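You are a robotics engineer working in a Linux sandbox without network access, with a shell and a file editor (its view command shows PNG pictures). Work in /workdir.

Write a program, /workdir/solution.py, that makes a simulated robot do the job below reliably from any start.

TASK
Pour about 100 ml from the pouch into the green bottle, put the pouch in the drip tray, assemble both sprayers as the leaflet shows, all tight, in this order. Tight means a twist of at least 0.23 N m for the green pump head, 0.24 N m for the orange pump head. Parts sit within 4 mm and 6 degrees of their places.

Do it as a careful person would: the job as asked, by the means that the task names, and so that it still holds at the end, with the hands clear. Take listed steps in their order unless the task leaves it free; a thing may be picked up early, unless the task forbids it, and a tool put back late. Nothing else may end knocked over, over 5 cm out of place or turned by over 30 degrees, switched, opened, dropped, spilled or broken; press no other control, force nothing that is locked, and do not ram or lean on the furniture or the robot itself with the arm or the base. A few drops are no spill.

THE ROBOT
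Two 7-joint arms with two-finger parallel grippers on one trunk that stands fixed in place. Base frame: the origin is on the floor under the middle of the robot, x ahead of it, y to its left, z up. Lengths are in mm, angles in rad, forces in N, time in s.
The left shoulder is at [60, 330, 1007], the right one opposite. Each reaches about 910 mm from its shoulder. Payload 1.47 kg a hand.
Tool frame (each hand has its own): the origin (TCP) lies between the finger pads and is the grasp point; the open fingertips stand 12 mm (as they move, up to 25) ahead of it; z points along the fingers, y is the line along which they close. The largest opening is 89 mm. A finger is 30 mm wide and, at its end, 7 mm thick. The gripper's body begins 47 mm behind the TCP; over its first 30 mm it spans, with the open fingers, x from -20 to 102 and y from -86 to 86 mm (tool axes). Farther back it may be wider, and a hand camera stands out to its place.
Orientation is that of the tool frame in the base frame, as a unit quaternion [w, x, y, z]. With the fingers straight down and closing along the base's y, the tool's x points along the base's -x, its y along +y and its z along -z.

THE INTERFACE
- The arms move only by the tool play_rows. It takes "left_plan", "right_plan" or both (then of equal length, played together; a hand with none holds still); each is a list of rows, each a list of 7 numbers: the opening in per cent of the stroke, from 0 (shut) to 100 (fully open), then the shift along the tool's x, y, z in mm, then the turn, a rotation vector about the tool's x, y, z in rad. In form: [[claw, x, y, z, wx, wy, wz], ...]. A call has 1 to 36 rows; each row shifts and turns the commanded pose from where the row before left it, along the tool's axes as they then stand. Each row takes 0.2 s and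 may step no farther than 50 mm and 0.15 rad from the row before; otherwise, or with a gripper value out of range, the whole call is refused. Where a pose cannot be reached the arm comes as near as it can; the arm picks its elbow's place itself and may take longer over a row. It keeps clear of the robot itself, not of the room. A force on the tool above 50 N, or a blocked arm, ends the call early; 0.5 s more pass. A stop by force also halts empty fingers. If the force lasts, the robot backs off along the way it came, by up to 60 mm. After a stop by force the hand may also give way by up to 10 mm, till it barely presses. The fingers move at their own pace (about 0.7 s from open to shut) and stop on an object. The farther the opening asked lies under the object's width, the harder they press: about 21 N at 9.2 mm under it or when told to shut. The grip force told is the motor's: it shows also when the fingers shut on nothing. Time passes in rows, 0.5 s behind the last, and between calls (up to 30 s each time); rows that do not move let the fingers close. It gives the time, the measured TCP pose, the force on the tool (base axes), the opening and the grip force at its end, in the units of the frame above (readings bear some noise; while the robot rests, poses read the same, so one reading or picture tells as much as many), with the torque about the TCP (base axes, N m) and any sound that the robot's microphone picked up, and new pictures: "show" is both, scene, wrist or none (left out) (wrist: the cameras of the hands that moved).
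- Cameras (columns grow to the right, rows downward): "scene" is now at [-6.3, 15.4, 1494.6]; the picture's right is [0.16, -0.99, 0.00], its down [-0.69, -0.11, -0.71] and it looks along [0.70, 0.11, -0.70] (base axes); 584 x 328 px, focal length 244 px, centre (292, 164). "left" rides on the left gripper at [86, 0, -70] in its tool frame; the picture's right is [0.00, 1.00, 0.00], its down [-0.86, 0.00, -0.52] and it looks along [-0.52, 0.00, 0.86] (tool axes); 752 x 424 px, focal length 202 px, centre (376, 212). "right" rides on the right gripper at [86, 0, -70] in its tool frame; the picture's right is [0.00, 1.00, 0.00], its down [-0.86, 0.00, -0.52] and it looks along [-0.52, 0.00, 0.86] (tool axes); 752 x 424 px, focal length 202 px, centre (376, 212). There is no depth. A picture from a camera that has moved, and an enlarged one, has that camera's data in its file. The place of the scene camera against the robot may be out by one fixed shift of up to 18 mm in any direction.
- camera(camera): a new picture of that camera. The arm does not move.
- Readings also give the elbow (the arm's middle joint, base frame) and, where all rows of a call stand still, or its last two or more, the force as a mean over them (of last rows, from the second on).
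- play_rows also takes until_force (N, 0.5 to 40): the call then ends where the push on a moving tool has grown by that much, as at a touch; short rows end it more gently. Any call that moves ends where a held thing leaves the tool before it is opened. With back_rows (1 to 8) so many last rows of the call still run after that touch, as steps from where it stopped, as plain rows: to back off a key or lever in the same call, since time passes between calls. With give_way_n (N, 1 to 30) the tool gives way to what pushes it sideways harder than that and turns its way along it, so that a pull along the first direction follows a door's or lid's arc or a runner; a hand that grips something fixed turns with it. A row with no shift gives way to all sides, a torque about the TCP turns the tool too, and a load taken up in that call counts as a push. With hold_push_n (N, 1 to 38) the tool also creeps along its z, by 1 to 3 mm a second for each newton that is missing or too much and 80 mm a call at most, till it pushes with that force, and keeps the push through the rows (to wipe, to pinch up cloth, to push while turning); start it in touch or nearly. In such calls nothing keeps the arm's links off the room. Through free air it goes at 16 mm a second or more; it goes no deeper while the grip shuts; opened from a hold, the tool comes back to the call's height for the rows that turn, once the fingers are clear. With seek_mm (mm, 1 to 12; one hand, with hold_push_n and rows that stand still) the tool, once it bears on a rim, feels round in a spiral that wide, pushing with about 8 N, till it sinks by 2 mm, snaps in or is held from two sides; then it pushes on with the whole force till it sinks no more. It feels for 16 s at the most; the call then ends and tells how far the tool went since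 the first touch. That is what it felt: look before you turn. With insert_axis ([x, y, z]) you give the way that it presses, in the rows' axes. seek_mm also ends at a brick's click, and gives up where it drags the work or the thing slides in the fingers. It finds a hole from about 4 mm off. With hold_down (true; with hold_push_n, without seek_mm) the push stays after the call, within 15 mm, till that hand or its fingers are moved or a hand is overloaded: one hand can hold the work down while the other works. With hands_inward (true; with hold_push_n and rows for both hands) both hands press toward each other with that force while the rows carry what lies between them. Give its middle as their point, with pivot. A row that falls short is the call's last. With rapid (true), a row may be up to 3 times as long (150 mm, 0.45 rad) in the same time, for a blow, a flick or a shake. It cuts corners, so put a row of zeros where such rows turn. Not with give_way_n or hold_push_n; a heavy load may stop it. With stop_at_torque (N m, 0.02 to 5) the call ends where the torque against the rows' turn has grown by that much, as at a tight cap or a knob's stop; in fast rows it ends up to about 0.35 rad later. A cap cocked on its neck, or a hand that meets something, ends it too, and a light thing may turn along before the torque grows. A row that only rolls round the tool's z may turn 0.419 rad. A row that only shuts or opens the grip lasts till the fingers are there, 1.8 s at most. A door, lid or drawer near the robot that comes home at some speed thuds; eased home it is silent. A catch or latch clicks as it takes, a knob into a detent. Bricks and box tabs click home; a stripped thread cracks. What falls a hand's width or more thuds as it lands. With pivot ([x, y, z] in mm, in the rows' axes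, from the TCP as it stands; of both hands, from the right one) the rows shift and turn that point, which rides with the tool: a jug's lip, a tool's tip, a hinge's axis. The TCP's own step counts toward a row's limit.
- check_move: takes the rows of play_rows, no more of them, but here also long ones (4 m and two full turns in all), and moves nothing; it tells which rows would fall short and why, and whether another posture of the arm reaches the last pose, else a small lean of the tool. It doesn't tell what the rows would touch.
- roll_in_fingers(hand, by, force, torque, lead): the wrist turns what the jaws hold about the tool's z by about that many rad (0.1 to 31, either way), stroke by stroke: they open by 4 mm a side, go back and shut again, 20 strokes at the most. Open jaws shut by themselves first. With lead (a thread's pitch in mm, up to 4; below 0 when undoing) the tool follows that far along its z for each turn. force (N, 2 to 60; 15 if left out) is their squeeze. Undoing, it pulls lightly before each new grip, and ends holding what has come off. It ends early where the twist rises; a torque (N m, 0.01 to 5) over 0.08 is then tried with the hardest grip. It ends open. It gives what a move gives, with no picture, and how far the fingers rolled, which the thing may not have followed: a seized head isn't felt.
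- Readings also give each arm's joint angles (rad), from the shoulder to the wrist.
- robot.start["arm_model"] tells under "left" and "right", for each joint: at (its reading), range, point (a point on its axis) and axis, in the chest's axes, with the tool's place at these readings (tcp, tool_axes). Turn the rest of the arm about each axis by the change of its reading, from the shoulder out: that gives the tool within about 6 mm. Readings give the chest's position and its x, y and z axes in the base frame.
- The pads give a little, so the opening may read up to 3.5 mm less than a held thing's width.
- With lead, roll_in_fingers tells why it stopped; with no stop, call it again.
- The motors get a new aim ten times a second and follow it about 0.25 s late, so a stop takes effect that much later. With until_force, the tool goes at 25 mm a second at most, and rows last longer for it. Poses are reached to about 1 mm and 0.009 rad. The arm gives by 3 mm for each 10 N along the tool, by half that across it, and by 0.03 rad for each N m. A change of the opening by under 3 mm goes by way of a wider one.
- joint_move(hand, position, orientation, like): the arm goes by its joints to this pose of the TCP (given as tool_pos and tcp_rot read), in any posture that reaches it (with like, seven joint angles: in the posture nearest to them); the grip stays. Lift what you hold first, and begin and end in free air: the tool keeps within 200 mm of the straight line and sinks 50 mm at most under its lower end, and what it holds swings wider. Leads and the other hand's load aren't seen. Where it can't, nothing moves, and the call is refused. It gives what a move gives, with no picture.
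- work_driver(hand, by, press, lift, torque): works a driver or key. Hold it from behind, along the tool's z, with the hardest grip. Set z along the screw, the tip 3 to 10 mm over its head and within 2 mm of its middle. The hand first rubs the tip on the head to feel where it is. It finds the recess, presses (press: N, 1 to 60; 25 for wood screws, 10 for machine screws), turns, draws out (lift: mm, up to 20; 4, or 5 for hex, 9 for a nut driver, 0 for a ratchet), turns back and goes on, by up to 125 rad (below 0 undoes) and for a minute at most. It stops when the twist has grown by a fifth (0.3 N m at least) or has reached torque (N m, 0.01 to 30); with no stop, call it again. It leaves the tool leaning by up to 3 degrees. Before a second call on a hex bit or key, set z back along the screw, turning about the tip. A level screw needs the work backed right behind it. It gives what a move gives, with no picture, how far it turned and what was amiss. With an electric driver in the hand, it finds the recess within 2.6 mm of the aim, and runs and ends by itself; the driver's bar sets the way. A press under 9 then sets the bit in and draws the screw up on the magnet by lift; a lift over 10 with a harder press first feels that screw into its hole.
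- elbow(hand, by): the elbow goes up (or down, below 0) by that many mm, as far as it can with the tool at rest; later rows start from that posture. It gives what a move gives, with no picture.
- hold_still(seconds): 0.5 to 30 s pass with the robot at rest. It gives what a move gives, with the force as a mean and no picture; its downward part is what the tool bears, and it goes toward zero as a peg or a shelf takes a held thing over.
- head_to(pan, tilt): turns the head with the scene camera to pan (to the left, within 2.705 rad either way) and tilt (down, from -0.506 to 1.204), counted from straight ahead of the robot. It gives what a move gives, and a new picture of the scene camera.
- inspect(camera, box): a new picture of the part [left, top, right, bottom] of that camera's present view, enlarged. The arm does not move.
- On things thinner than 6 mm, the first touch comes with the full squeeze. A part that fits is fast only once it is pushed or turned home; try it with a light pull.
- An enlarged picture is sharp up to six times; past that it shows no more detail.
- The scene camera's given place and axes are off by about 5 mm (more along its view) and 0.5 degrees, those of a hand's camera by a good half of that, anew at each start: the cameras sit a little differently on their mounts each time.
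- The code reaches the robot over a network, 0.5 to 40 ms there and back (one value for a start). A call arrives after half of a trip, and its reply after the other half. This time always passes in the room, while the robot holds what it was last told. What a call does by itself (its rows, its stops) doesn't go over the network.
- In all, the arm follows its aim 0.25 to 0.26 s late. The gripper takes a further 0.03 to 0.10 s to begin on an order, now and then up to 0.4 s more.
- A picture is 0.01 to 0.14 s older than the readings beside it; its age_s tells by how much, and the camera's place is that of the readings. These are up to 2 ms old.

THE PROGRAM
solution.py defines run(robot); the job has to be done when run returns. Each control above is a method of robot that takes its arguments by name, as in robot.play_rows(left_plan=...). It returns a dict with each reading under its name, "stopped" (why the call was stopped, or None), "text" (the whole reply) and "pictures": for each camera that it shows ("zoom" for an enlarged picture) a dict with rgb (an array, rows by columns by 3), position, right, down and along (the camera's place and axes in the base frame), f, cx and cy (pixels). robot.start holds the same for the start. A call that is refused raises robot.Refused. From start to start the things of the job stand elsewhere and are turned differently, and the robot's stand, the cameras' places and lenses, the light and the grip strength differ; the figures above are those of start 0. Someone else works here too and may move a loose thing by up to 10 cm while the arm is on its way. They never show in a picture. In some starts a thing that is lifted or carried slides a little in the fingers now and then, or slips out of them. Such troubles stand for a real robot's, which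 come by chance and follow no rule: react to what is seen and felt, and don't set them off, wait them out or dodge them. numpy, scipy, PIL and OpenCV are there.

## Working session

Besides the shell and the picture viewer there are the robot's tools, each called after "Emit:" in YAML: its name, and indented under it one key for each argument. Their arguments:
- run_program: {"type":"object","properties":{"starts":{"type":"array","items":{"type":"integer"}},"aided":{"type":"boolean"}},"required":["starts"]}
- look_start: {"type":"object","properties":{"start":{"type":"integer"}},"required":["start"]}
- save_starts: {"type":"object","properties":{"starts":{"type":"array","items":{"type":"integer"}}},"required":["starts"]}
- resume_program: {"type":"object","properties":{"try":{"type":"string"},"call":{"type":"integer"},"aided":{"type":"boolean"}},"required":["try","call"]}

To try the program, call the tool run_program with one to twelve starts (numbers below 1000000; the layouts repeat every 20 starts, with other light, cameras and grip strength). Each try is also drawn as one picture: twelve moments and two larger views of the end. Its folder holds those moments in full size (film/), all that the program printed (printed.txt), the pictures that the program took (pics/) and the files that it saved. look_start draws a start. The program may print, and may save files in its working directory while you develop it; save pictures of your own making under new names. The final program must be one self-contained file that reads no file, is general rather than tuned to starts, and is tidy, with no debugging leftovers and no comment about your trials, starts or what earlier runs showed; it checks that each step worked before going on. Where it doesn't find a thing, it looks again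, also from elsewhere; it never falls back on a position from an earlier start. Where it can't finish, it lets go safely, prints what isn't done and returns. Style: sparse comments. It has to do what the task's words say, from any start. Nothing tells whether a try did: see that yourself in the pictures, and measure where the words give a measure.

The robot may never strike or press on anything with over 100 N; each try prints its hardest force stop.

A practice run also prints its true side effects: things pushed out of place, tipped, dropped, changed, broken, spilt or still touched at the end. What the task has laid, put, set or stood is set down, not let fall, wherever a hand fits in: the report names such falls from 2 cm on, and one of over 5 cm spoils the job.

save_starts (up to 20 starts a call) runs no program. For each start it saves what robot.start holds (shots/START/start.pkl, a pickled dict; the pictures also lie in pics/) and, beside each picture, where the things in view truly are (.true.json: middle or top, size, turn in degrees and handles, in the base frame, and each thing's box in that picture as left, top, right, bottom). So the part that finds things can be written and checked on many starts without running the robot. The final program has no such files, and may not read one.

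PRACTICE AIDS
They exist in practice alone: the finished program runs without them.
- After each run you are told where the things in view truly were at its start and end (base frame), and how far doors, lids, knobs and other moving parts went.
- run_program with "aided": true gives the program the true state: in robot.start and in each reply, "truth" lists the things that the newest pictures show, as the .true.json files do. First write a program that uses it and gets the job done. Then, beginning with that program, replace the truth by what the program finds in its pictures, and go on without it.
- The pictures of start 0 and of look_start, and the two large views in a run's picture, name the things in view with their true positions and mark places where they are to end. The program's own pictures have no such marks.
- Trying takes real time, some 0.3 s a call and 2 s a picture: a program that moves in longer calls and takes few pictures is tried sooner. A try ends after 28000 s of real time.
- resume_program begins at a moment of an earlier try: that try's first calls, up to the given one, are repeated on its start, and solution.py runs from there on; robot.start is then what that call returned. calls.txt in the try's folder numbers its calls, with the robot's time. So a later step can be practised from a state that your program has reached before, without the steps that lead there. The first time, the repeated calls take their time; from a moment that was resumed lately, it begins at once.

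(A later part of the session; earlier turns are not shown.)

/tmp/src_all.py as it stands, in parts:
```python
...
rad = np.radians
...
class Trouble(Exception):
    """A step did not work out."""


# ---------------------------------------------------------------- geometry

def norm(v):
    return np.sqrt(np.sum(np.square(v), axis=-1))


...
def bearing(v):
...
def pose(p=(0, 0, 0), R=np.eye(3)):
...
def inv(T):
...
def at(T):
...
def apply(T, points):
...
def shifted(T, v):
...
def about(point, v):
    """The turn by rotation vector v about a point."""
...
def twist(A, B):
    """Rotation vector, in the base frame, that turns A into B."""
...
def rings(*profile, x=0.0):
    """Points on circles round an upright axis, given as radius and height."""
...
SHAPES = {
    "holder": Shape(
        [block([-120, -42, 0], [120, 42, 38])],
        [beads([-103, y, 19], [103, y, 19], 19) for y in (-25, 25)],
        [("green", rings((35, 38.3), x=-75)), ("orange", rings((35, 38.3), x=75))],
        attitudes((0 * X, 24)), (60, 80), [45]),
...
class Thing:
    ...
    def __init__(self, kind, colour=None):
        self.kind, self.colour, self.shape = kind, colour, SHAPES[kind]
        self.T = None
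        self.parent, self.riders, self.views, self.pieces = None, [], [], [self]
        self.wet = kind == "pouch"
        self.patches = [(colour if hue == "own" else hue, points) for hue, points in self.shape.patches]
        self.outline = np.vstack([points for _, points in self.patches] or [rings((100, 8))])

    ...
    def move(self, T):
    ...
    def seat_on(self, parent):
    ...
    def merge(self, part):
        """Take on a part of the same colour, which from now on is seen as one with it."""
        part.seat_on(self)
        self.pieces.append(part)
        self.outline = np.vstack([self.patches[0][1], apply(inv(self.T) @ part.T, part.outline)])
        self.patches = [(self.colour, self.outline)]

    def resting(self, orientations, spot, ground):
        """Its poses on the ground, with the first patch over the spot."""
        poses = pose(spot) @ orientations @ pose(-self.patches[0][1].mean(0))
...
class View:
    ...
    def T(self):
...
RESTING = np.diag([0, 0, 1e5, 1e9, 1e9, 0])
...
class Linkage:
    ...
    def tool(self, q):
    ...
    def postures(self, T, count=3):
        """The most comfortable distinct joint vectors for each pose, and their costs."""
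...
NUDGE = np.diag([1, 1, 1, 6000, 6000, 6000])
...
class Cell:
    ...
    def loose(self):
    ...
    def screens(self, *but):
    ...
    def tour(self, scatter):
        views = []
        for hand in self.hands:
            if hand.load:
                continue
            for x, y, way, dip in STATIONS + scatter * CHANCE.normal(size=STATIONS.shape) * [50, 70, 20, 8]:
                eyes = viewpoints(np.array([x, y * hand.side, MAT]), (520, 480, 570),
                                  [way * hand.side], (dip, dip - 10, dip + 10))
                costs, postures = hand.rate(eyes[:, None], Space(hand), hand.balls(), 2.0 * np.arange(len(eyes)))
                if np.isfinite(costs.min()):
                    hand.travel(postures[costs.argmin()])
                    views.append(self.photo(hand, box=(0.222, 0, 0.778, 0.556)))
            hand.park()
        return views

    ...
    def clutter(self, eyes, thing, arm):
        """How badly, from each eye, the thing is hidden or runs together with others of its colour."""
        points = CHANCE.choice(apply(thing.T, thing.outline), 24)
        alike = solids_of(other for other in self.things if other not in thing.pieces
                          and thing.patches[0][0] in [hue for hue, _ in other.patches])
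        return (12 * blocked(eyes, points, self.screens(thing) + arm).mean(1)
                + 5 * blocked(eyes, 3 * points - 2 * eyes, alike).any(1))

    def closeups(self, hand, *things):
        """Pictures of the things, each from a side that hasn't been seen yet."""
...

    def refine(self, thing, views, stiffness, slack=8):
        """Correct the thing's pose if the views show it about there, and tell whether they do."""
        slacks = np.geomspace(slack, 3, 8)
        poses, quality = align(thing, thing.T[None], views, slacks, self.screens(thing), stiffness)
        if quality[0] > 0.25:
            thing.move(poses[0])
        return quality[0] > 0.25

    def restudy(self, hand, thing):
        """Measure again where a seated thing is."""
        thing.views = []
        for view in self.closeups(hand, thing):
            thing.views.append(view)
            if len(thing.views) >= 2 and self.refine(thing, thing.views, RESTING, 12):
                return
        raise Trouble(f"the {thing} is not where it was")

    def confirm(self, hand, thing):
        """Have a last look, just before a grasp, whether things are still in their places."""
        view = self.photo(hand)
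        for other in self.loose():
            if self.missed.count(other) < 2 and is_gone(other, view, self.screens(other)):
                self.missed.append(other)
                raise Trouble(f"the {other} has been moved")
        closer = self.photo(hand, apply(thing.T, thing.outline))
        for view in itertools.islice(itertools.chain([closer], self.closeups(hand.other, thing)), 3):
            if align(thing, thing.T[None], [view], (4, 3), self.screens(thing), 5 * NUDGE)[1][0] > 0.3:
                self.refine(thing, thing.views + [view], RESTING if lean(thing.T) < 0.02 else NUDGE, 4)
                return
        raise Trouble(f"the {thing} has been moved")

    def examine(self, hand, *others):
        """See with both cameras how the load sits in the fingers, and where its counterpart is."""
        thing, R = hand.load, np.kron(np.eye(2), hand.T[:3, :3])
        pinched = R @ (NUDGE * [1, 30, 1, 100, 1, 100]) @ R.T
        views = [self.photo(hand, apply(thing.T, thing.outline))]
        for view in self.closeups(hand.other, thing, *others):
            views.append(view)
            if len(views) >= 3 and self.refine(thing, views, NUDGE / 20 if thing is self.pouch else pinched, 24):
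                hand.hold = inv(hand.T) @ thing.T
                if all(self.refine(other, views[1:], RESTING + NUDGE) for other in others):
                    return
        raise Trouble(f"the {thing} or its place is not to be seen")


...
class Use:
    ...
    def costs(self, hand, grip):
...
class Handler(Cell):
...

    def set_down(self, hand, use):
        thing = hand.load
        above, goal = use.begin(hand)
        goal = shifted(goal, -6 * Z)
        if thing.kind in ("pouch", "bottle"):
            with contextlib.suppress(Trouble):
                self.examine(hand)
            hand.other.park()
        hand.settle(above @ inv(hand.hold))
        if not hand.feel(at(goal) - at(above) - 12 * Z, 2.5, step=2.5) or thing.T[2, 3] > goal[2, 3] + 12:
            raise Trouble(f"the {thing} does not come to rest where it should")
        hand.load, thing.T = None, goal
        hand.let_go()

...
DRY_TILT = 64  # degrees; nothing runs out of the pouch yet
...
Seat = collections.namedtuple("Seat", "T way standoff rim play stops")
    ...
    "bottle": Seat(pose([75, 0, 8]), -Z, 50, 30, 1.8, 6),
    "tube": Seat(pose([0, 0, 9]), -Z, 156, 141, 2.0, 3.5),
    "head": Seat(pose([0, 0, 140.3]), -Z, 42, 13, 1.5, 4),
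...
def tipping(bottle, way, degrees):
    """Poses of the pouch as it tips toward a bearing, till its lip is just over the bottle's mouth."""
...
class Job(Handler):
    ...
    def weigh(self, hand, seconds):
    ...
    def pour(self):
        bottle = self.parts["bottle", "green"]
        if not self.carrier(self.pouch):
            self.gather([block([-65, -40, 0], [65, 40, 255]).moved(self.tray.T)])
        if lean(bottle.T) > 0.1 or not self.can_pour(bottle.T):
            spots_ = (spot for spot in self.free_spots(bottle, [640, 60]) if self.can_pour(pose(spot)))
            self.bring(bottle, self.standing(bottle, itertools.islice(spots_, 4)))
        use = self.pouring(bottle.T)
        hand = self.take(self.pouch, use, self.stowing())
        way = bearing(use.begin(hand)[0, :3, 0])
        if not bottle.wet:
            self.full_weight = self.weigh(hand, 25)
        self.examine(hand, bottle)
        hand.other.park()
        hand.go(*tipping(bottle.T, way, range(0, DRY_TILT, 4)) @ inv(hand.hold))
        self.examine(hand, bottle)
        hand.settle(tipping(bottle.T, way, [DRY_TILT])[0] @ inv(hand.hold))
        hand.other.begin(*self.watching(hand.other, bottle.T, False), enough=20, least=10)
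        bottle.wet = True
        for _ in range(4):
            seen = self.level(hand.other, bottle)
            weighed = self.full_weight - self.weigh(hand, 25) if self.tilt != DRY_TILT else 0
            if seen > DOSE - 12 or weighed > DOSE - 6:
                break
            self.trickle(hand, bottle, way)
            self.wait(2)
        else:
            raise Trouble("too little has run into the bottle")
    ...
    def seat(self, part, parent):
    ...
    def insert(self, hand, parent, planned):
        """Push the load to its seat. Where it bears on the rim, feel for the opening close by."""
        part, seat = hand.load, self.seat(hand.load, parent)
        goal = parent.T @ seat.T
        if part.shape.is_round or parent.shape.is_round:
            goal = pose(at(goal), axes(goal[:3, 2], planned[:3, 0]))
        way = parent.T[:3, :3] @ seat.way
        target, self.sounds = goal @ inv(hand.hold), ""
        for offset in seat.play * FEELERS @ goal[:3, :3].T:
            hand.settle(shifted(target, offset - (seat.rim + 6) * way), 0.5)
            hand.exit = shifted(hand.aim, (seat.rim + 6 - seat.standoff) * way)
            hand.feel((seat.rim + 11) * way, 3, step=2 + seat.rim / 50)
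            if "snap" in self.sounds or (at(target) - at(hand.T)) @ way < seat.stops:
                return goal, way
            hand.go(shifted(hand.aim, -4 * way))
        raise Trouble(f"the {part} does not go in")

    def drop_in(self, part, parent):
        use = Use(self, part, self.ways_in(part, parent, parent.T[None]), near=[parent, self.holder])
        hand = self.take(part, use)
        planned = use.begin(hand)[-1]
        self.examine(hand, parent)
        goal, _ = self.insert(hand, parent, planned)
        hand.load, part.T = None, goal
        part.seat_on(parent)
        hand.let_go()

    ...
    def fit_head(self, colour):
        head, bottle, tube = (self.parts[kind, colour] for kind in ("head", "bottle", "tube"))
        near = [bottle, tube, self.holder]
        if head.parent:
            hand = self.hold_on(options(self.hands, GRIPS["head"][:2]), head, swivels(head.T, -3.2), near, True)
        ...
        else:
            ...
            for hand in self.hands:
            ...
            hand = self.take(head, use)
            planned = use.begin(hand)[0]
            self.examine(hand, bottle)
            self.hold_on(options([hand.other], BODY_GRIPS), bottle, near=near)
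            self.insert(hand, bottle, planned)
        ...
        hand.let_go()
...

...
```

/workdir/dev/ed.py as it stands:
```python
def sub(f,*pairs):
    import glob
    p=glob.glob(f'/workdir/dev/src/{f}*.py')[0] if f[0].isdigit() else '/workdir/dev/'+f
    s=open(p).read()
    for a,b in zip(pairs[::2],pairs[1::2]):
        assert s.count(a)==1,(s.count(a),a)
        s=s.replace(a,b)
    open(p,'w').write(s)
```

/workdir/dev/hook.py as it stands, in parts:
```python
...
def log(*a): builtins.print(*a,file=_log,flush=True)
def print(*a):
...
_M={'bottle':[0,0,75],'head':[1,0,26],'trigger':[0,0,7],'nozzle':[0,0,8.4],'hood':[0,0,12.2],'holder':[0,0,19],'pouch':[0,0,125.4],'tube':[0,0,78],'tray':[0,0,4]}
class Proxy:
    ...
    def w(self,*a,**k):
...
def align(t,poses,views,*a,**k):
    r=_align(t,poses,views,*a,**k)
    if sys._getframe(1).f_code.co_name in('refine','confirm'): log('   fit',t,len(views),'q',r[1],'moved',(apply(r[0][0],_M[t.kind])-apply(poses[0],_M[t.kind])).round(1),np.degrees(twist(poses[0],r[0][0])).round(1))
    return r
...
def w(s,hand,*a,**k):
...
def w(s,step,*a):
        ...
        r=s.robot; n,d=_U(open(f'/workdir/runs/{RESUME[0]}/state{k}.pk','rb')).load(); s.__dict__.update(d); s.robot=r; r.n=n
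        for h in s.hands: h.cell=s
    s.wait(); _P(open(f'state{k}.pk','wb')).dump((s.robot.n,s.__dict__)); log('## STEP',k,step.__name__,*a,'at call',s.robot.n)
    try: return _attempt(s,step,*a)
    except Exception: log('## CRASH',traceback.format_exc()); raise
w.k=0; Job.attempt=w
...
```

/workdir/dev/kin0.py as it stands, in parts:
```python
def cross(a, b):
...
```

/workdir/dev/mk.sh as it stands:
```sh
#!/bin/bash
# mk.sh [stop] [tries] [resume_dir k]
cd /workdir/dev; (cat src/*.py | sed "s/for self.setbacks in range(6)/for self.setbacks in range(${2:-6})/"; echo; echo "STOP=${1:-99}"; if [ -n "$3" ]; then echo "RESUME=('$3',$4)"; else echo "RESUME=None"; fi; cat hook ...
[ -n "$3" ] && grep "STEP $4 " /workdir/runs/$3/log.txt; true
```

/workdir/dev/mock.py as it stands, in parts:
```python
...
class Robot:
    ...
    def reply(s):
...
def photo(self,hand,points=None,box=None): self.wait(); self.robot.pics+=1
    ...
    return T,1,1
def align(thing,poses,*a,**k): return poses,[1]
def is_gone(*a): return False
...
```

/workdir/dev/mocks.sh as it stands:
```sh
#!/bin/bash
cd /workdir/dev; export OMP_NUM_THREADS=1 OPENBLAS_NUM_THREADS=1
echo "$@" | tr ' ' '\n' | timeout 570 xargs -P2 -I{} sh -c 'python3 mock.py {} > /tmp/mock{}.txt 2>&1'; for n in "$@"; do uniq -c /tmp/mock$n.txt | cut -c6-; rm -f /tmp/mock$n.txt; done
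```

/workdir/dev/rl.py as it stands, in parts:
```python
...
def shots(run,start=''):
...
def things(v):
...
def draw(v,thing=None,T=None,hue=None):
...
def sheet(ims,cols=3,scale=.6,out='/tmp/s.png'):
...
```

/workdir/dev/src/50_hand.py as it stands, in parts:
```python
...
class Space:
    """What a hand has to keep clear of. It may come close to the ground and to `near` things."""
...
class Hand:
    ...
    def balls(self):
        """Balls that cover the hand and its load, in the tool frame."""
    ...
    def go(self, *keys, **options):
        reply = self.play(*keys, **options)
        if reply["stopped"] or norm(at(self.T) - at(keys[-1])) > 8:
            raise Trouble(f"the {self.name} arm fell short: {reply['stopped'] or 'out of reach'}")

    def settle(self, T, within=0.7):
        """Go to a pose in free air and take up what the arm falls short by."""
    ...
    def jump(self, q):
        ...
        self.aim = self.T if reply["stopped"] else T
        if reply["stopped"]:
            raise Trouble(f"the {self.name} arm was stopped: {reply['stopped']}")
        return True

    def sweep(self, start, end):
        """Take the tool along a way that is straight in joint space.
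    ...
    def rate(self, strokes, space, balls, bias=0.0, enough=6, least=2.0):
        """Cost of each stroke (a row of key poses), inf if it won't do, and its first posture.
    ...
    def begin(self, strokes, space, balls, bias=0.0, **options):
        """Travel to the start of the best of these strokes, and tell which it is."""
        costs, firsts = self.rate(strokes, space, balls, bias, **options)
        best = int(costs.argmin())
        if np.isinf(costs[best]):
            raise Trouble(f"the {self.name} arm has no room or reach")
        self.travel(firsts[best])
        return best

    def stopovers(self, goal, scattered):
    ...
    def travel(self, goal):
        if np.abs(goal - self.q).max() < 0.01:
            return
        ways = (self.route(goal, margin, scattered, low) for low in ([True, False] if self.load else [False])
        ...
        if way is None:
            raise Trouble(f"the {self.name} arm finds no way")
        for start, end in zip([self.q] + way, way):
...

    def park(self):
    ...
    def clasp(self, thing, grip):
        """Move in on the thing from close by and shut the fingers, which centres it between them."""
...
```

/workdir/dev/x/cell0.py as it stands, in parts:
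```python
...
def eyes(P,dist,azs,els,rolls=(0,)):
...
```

```bash
cd /workdir/dev; python3 - <<'E'
from ed import sub
sub('10','''    """A step did not work out."""
''','''    """A step did not work out."""


class NoWay(Trouble):
    """An arm cannot get to a pose."""
''')
sub('20','''        self.kind, self.colour, self.shape = kind, colour, SHAPES[kind]
        self.T = None
        self.parent, self.riders, self.views, self.pieces = None, [], [], [self]
        self.wet = kind == "pouch"
        self.patches = [(colour if hue == "own" else hue, points) for hue, points in self.shape.patches]
        self.outline''','''        self.kind, self.colour, self.T = kind, colour, None
        self.parent, self.riders, self.views, self.pieces = None, [], [], [self]
        self.wet = kind == "pouch"
        self.look_like(SHAPES[kind])

    def look_like(self, shape):
        self.shape = shape
        self.patches = [(self.colour if hue == "own" else hue, points) for hue, points in shape.patches]
        self.outline''',
'''        self.pieces.append(part)
        self.outline = np.vstack([self.patches[0][1], apply(inv(self.T) @ part.T, part.outline)])
''','''        self.pieces.append(part)
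        self.widen(apply(inv(self.T) @ part.T, part.outline))

    def widen(self, points):
        self.outline = np.vstack([self.patches[0][1], points])
''')
sub('50','''        if reply["stopped"] or norm(at(self.T) - at(keys[-1])) > 8:
            raise Trouble(f"the {self.name} arm fell short: {reply['stopped'] or 'out of reach'}")
''','''        if reply["stopped"]:
            raise Trouble(f"the {self.name} arm was stopped: {reply['stopped']}")
        if norm(at(self.T) - at(keys[-1])) > 8:
            raise NoWay(f"the {self.name} arm fell short")
''','''        best = int(costs.argmin())
        if np.isinf(costs[best]):
            raise Trouble(f"the {self.name} arm has no room or reach")
        self.travel(firsts[best])
        return best
''','''        for best in np.argsort(costs)[:min(np.isfinite(costs).sum(), 5)]:
            with contextlib.suppress(NoWay):
                self.travel(firsts[best])
                return best
        raise NoWay(f"the {self.name} arm has no room or reach")
''','raise Trouble(f"the {self.name} arm finds no way")','raise NoWay(f"the {self.name} arm finds no way")',
'''        if np.abs(goal - self.q).max() < 0.01:
''','''        if np.abs(goal - self.q).max() < 0.1 and norm(at(self.link.tool(goal)) - at(self.T)) < 1.5:
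''')
sub('60','''                costs, postures = hand.rate(eyes[:, None], Space(hand), hand.balls(), 2.0 * np.arange(len(eyes)))
                if np.isfinite(costs.min()):
                    hand.travel(postures[costs.argmin()])
''','''                with contextlib.suppress(NoWay):
                    hand.begin(eyes[:, None], Space(hand), hand.balls(), 2.0 * np.arange(len(eyes)))
''',
'''if other not in thing.pieces
''','''if other not in (*thing.pieces, thing.parent, self.holder)
''',
'''    def refine(self, thing, views, stiffness, slack=8):
        """Correct the thing's pose if the views show it about there, and tell whether they do."""
        slacks = np.geomspace(slack, 3, 8)
        poses, quality = align(thing, thing.T[None], views, slacks, self.screens(thing), stiffness)
        if quality[0] > 0.25:
            thing.move(poses[0])
        return quality[0] > 0.25
''','''    def refine(self, thing, views, stiffness, slack=8, moves=np.eye(4)[None], least=0.25):
        """Correct the thing's pose if the views show it about there, and tell whether they do.

        It may also have made one of the moves, of which the first is the likeliest.
        """
        poses, quality = align(thing, moves @ thing.T, views, np.geomspace(slack, 3, 8), self.screens(thing), stiffness)
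        quality[1:] -= 0.06
        if quality.max() > least:
            thing.move(poses[quality.argmax()])
        return quality.max() > least
''',
'''            if len(thing.views) >= 2 and self.refine(thing, thing.views, RESTING, 12):
''','''            turns = about(at(thing.T), np.outer(rad(np.arange(0, 360, 20)), Z))
            if len(thing.views) >= 2 and self.refine(thing, thing.views, RESTING, 12, turns, 0.35):
''',
'''        for other in self.loose():
            if self.missed.count(other) < 2 and is_gone(other, view, self.screens(other)):
                self.missed.append(other)
                raise Trouble(f"the {other} has been moved")
''','''        for other in self.loose():
            if other.kind != "tube" and self.missed.count(other) < 2 and is_gone(other, view, self.screens(other)):
                self.missed.append(other)
                raise Trouble(f"the {other} has been moved")
        if thing.kind == "tube":  # white doesn't show in the hand's shadow
            return
''',
'''        views = [self.photo(hand, apply(thing.T, thing.outline))]
        for view in self.closeups(hand.other, thing, *others):
            views.append(view)
            if len(views) >= 3 and self.refine(thing, views, NUDGE / 20 if thing is self.pouch else pinched, 24):
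                hand.hold = inv(hand.T) @ thing.T
                if all(self.refine(other, views[1:], RESTING + NUDGE) for other in others):
                    return
        raise Trouble(f"the {thing} or its place is not to be seen")
''','''        stiffness, least = (NUDGE / 20, 0.55) if thing is self.pouch else (pinched, 0.25)
        swings = about(apply(hand.T, 12 * Z), np.outer(rad([0, 15, -15, 30, -30, 45, -45]), hand.T[:3, 1]))
        views = [self.photo(hand, apply(thing.T, thing.outline))]
        for view in self.closeups(hand.other, thing, *others):
            views.append(view)
            if len(views) >= 3 and self.refine(thing, views, stiffness, 24, swings, least):
                break
        else:
            raise Trouble(f"the {thing} is not to be seen in the fingers")
        hand.hold = inv(hand.T) @ thing.T
        for other in others:
            if not self.refine(other, views[1:], RESTING + NUDGE, least=0.35):
                self.restudy(hand.other, other)
''')
sub('70','''    def set_down(self, hand, use):
        thing = hand.load
        above, goal = use.begin(hand)
        goal = shifted(goal, -6 * Z)
        if thing.kind in ("pouch", "bottle"):
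            with contextlib.suppress(Trouble):
                self.examine(hand)
            hand.other.park()
''','''    def offer(self, hand, use, *others):
        """Carry the load to the start of a way and examine it. Choose anew if it has swung in the fingers."""
        for _ in range(3):
            way, before = use.begin(hand), hand.hold
            self.examine(hand, *others)
            if norm(twist(before, hand.hold)) < 0.12:
                break
        return way

    def set_down(self, hand, use):
        thing = hand.load
        above, goal = self.offer(hand, use) if thing.kind in ("pouch", "bottle") else use.begin(hand)
        goal = shifted(goal, -6 * Z)
        hand.other.park()
''')
sub('80','''        way = bearing(use.begin(hand)[0, :3, 0])
        if not bottle.wet:
            self.full_weight = self.weigh(hand, 25)
        self.examine(hand, bottle)
        hand.other.park()
        hand.go(*tipping(bottle.T, way, range(0, DRY_TILT, 4)) @ inv(hand.hold))
        self.examine(hand, bottle)
''','''        way = bearing(self.offer(hand, use, bottle)[0, :3, 0])
        hand.other.park()
        if not bottle.wet:
            self.full_weight = self.weigh(hand, 25)
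        hand.go(*tipping(bottle.T, way, range(0, DRY_TILT, 4)) @ inv(hand.hold))
        self.examine(hand)
''','''        bottle.wet = True
''','''        view = self.photo(hand.other, apply(bottle.T, bottle.outline))
        if align(bottle, bottle.T[None], [view], (4, 3), self.screens(bottle), 5 * NUDGE)[1][0] < 0.25:
            raise Trouble(f"the {bottle} is not under the spout")
        bottle.wet = True
''',
'Seat(pose([0, 0, 9]), -Z, 156, 141, 2.0, 3.5)','Seat(pose([0, 0, 9]), -Z, 162, 147, 7.0, 12)',
'''            hand.settle(shifted(target, offset - (seat.rim + 6) * way), 0.5)
''','''            aim = shifted(target, offset)
            if part.kind == "tube":  # it can only hang askew
                aim = about(at(target), np.cross(way, offset) / 150) @ target
            hand.settle(shifted(aim, -(seat.rim + 6) * way), 0.5)
''',
'''        planned = use.begin(hand)[-1]
        self.examine(hand, parent)
        goal, _ = self.insert(hand, parent, planned)
        hand.load, part.T = None, goal
        part.seat_on(parent)
''','''        if part.kind == "tube":
            planned = use.begin(hand)[-1]
            self.restudy(hand.other, parent)
        else:
            planned = self.offer(hand, use, parent)[-1]
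        goal, _ = self.insert(hand, parent, planned)
        hand.load, part.T = None, goal
        part.seat_on(parent)
        if part.kind == "bottle":
            part.widen(rings((35, 30.3)))
''','''            planned = use.begin(hand)[0]
            self.examine(hand, bottle)
''','''            planned = self.offer(hand, use, bottle)[0]
''','''        planned = use.begin(hand)[-1]
        self.examine(hand, head)
''','''        planned = self.offer(hand, use, head)[-1]
''')
sub('hook.py',"        for h in s.hands: h.cell=s\n","        for h in s.hands: h.cell=s\n        for t in s.things:\n            if t.kind=='bottle' and t.parent and len(t.outline)==48: t.widen(rings((35,30.3)))\n",
"log('   fit',t,len(views),'q',r[1],'moved',(apply(r[0][0],_M[t.kind])-apply(poses[0],_M[t.kind])).round(1),np.degrees(twist(poses[0],r[0][0])).round(1))",
"i=(r[1]-.06*(np.arange(len(poses))>0)).argmax(); log('   fit',t,len(views),'q',r[1][i].round(2),'moved',(apply(r[0][i],_M[t.kind])-apply(poses[0],_M[t.kind])).round(1),np.degrees(twist(poses[0],r[0][i])).round(1))",
"in('refine','confirm')","in('refine','confirm','pour')")
sub('mock.py',"return poses,[1]","return poses,np.ones(len(poses))")
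E
./mocks.sh 3 15; ./mk.sh 99 1 047_start3 5
```

```text
 2 Setback: the left arm has no room or reach.
 1    UNSOUND right ['go', 'withdraw', 'let_go', 'swivel'] [0.01, 0.39, 0.51, 1.5, -0.2, 1.31, -2.99]
 1 == 3: calls 1029 t 1861 pics 255 uns 1 cpu 43 pouch>[815 302] orange head>[665 253] orange nozzle>[ 575 -267] holder>[605 -20] orange trigger>[695 412] orange head>[ 695 -127] green trigger>[696 172]
 1 == 15: calls 888 t 1595 pics 227 uns 0 cpu 23 pouch>[850 300] green trigger>[590 269] holder>[575   0]
## STEP 5 fit_tube green at call 535
```

Emit:
resume_program:
  try: "047_start3"
  call: 535
  aided: true

```text
start 3: the program ran to its end; ended at 1272 s after 342 calls; force stops 0; side effects: none; picture: runs/049_start3/film.png
truly, at the start (base frame, mm): pouch middle [700.0, 364.0, 874.0], turned -82.0 degrees; green bottle middle [575.0, 358.0, 824.0], turned 174.0 degrees; spray drip top [815.0, 302.0, 753.0], turned -91.0 degrees; bottle holder middle [702.0, 33.0, 768.0], turned -91.0 degrees; dip tube middle [718.0, -241.0, 848.0], turned -91.0 degrees; orange bottle middle [669.0, -166.0, 824.0], turned 125.0 degrees; dip tube middle [717.0, -293.0, 848.0], turned -91.0 degrees; green pump head middle [567.0, 208.0, 775.0], turned 45.0 degrees; green trigger lever middle [813.0, 120.0, 756.0], turned 156.0 degrees; green nozzle middle [638.0, 352.0, 757.0], turned 25.0 degrees; green sprayer hood middle [514.0, 108.0, 758.0], turned 25.0 degrees; orange pump head middle [563.0, 30.0, 775.0], turned -73.0 degrees; orange trigger lever middle [796.0, 33.0, 756.0], turned 43.0 degrees; orange nozzle middle [574.0, -25.0, 757.0], turned -105.0 degrees; orange sprayer hood middle [537.0, -379.0, 761.0], turned 62.0 degrees
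truly, at the end (base frame, mm): pouch middle [816.0, 300.0, 878.0], turned -68.0 degrees; green bottle middle [623.0, 50.0, 832.0], turned 71.0 degrees; spray drip top [815.0, 302.0, 753.0], turned -91.0 degrees; bottle holder middle [604.0, -22.0, 768.0], turned -105.0 degrees; dip tube middle [583.0, -95.0, 844.0], turned -105.0 degrees; orange bottle middle [584.0, -96.0, 832.0], turned 131.0 degrees; dip tube middle [624.0, 51.0, 844.0], turned -163.0 degrees; green pump head middle [623.0, 49.0, 918.0], turned -122.0 degrees; green trigger lever middle [813.0, 120.0, 756.0], turned 156.0 degrees; green nozzle middle [638.0, 352.0, 757.0], turned 25.0 degrees; green sprayer hood middle [513.0, 108.0, 757.0], turned 26.0 degrees; orange pump head middle [583.0, -96.0, 918.0], turned -150.0 degrees; orange trigger lever middle [696.0, 412.0, 756.0], turned 90.0 degrees; orange nozzle middle [582.0, -265.0, 757.0], turned -102.0 degrees; orange sprayer hood middle [537.0, -379.0, 761.0], turned 62.0 degrees
Setback: the fingers met something on their way to the green head.
Not done: fit the green trigger, fit the green nozzle, fit the green hood, fit the orange trigger, f
```

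```bash
cd /workdir; cat > lg.sh <<'E'
#!/bin/bash
# lg.sh rundir from to
awk -v a=$2 -v b=$3 '/^#[0-9]/{n=substr($1,2)+0} n>=a&&n<=b' /workdir/runs/$1/log.txt | grep -vE '^#[0-9]+ t=[0-9]+ photo' | sed -E 's/ ~[0-9.]*//; s/<sweep<travel//; s/photo<//; s/ +/ /g; s/ t=[0-9]+//; s/stopped in row [0-9]+ \([a-z ]+\): the force on the tool changed[^|]*/TOUCH /; s/<[a-z_]+ ([LR]) / \1 /; s/ age 0//g' | cut -c1-${4:-190}
E
cat > lq.sh <<'E'
#!/bin/bash
/workdir/lg.sh "$@" | grep -vE 'jump| pic |settle|twist_felt| screw<| sweep|withdraw|jaws<seize|feel<clasp.*w[0-9.]+ $'
E
chmod +x lq.sh; ./lq.sh 049_start3 535 900 150 | grep -vE ' fit .* q 0.[5-9]| rec '
```

```text
#536 run<run<<module> L [561.2 135.7 864.3] F[-0.07 -0.19 0.09] Tz-0.01 w52.9 R [583.5 -96.2 958.5] F[-0.1 0.1 -0.07] Tz-0.02 w54.0 
## STEP 5 fit_tube green at call 536
== study green tube err [-0.3 0.1 -0. 0. 0. ] tilt 0
== confirm green tube err [-0.3 0.1 -0. 0. 0. ] tilt 0
#555 jaws<clasp R [718.3 -292.7 944.3] F[0.33 0.37 0.06] Tz0.02 w12.9 
== restudy green bottle err [-0.4 0.4 0. 0. 0. ] tilt 0
#569 feel<insert R [624.5 50.5 940.7] F[0.0 -0.9 0.0] Tz0.0 w12.9 TOUCH 
## Done: fit the green sprayer's tube. cpu 4 wall 2555
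#572 run<run<<module> L [489.4 -13.1 905.7] F[0.09 0.33 -0.18] Tz-0.03 w52.9 R [613.2 38.3 982.8] F[-0.01 0.2 0.29] Tz0.02 w28.6 
## STEP 6 fit_tube orange at call 572
== study orange tube err [-0.5 0.1 -0. 0. 0. ] tilt 0
== confirm orange tube err [-0.5 0.1 -0. 0. 0. ] tilt 0
#596 jaws<clasp R [719.7 -242.1 944.5] F[0.01 -0.19 0.05] Tz-0.03 w12.6 
== restudy orange bottle err [-1.9 -1.2 0. 0. 0. ] tilt 0
#611 feel<insert R [586.3 -95.2 940.4] F[0.6 -0.4 0.4] Tz0.0 w12.4 TOUCH 
## Done: fit the orange sprayer's tube. cpu 5 wall 2701
#614 run<run<<module> L [522.8 133.3 864.4] F[-0.06 -0.11 -0.05] Tz0.01 w52.9 R [570.3 -90.3 982.3] F[-0.12 0.03 -0.34] Tz0.01 w29.4 
## STEP 7 fit_head green at call 614
== study green head err [ 0.2 -0.5 -0. 0.4 0. ] tilt 0
== confirm green head err [ 0.2 -0.4 0. 0.6 0. ] tilt 0
#637 jaws<clasp L [566.7 206.8 808.8] F[-0.05 0.28 -0.17] Tz-0.02 w16.0 
 fit green head 3 q 0.33 moved [-1. 0.2 0.5] [0.2 0.5 0. ]
== examine green head err [-1.3 0. -0.3 0.2 0.6] tilt 0 green bottle err [-1. 0.9 0. 0. 0. ] tilt 0 in hand [-0.6 0.1 -0.3] [ 0. -0.6 -0. ]
#658 jaws<clasp R [616.2 52.2 850.9] F[0.0 -0.26 -0.02] Tz-0.01 w52.2 
#662 feel<insert L [623.6 50.6 956.8] F[0.4 0.5 -0.4] Tz0.01 w16.0 TOUCH 
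#663 jaws<screw R [615.9 52.7 851.0] F[-0.09 0.03 -0.02] Tz0.0 w52.2 
#666 jaws<screw L [621.0 51.1 953.7] F[0.55 -0.33 0.23] Tz-0.02 w32.1 
!! moved green pump head by [ 2. -1. -2.] tilt 1>0 yaw -16.0
#668 jaws<screw L [622.8 51.4 954.6] F[-0.02 -0.44 0.49] Tz-0.02 w15.8 
!! moved green pump head by [-3. 1. -1.] tilt 0>1 yaw 164.0
#671 jaws<screw L [621.6 50.6 952.0] F[0.63 -0.28 0.31] Tz-0.04 w32.0 
#673 jaws<screw L [623.2 50.5 953.8] F[-0.03 -0.01 0.24] Tz0.0 w15.9 
!! moved green pump head by [ 2. 0. -2.] tilt 1>1 yaw -16.0
#676 jaws<screw L [621.3 51.4 950.4] F[0.64 -0.31 0.3] Tz0.0 w32.0 
#678 jaws<screw L [623.5 51.7 951.2] F[0.26 -0.76 0.07] Tz0.02 w16.3 
#679 jaws<screw R [615.5 52.8 851.2] F[0.11 2.19 -0.11] Tz-0.01 w52.2 
## Done: fit the green sprayer's head. cpu 9 wall 3299
#722 run<run<<module> L [623.5 52.0 995.8] F[-0.05 -0.01 0.34] Tz0.02 w32.4 R [433.7 -534.4 1158.9] F[0.3 0.17 -0.14] Tz0.01 w80.2 
## STEP 8 fit_head orange at call 722
== study orange head err [-0.2 -0.6 -0. -0.7 0. ] tilt 0
== confirm orange head err [-0.2 -0.6 -0. -0.7 0. ] tilt 0
#744 jaws<clasp L [662.1 254.8 810.1] F[-0.08 -0.01 0.09] Tz-0.02 w16.1 
#749 feel<set_down L [687.7 -126.2 812.8] F[-0.2 0.2 0.7] Tz0.02 w16.1 TOUCH 
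!! slid orange pump head by [ 0. -0. -3.] tilt 0>1 yaw -45.0
== study orange head err [-0.1 -0.9 -0. 0.3 0. ] tilt 0
== confirm orange head err [ 0.1 -0.7 -0. -0.1 0. ] tilt 0
#774 jaws<clasp R [689.5 -128.1 808.8] F[0.11 0.03 0.21] Tz0.01 w16.1 
!! slid orange pump head by [-1. -1. -5.] tilt 0>3 yaw 23.0
 fit orange head 3 q 0.29 moved [-1.6 -1.6 -3.4] [-0. 0. 0.]
== examine orange head err [-0.9 -0.8 0.8 0.3 -2.8] tilt 3 orange bottle err [-2.1 -0.8 0. 0. 0. ] tilt 0 in hand [-1.7 -0.1 3.5] [ 0. -0. -0.]
#794 jaws<clasp L [576.5 -93.1 852.3] F[0.04 0.06 0.2] Tz0.01 w51.9 
#798 feel<insert R [585.5 -94.7 961.2] F[0.6 -1.5 0.3] Tz-0.03 w16.1 TOUCH 
#799 jaws<screw L [575.7 -92.5 852.2] F[-0.73 1.53 0.03] Tz0.02 w51.9 
!! moved orange pump head by [-3. -3. -2.] tilt 1>0 yaw -133.0
!! moved orange bottle by [-2. -2. 0.] tilt 0>0 yaw 134.0
#802 jaws<screw R [582.7 -95.5 959.4] F[0.64 -0.07 -0.11] Tz0.0 w31.9 
#804 jaws<screw R [584.0 -93.3 958.8] F[0.35 -0.52 0.08] Tz0.02 w15.7 
!! moved orange pump head by [ 2. 2. -1.] tilt 0>0 yaw 46.0
#807 jaws<screw R [581.8 -96.0 956.9] F[0.56 0.09 -0.41] Tz-0.04 w32.0 
#809 jaws<screw R [583.7 -93.7 957.7] F[0.23 -0.35 -0.03] Tz0.0 w16.0 
!! moved orange pump head by [-1. -2. -2.] tilt 0>0 yaw -133.0
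#812 jaws<screw R [581.9 -95.5 955.4] F[0.67 0.09 -0.26] Tz-0.02 w32.3 
#814 jaws<screw R [584.5 -93.7 955.8] F[-0.02 -0.14 0.52] Tz0.02 w16.3 
#815 jaws<screw L [575.8 -92.9 852.3] F[-0.08 0.21 0.13] Tz-0.01 w51.9 
## Done: fit the orange sprayer's head. cpu 18 wall 3796
#844 run<run<<module> L [434.3 533.1 1158.9] F[0.04 0.3 0.04] Tz-0.03 w79.8 R [584.2 -92.1 1000.3] F[0.05 -0.2 -0.08] Tz-0.01 w31.8 
## STEP 9 snap_on trigger green at call 844
== restudy green head err [ 0.3 -1.5 -0.3 -0.6 0. ] tilt 0
#857 jaws<clasp L [622.3 50.0 951.0] F[-0.02 0.11 -0.03] Tz-0.04 w16.1 
#858 swivel<present L [622.4 49.9 951.4] F[-0.3 -1.3 0.1] Tz-0.01 w16.1 
!! moved green pump head by [-2. -2. 0.] tilt 1>0 yaw -122.0
 fit green head 2 q 0.49 moved [ 0.9 0.1 -0. ] [ 0. 0. 53.5]
== restudy green head err [ 0.2 -0.6 -0.3 53.7 0.1] tilt 0
#875 feel<clasp L [623.2 48.7 968.6] F[0.1 -0.4 0.5] Tz0.0 w32.0 TOUCH 
## Setback: the fingers met something on their way to the green head. cpu 19 wall 3895
## ['attempt:2031', 'snap_on:1990', 'present:1983', 'swivel:1948', 'hold_on:1520', 'seize:1512', 'clasp:1079']
## Not done: fit the green trigger, fit the green nozzle, fit the green hood, fit the orange trigger, fit the orange nozzle, fit the orange hood, line
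```

```bash
cd /workdir; cat > tq.py <<'E'
import sys,re,numpy as np
for f in sys.argv[1:]:
    cur=[];out=[]
    for l in open(f):
        if 'twist_felt' in l:
            a,b=map(float,re.findall(r'Tz(-?[0-9.]+)',l)); cur.append((a-b)/2)
            if len(cur)==4: out.append('%.2f'%np.mean(cur)); cur=[]
        elif out and l.startswith('##'): print(f.split('/')[1],' '.join(out[-14:]),len(out)); out=[]
E
python3 tq.py runs/049_start3/log.txt; tail -5 runs/049_start3/printed.txt | cut -c1-200; ls runs/049_start3/pics | head -3; ./py <<'E'
V=shots(49,3); ims=[]
for n in V:
    if 844<n or 640<n<655:
      v=V[n]; W=things(v); h=W['green head']; im=draw(v,None,hue='green'); v2=draw(v,h,hue='white'); ims.append(np.where(im!=v.rgb,[255,0,255],v2).astype(np.uint8))
sheet(ims[1:],3,.6)
E
```

```text
049_start3 0.07 0.23 0.45 0.33 0.34 0.36 0.65 7
049_start3 -0.12 -0.39 -0.37 -0.50 4
Setback: the fingers met something on their way to the green head.
Not done: fit the green trigger, fit the green nozzle, fit the green hood, fit the orange trigger, f
587_zoom.json
587_zoom.png
592_zoom.json
```

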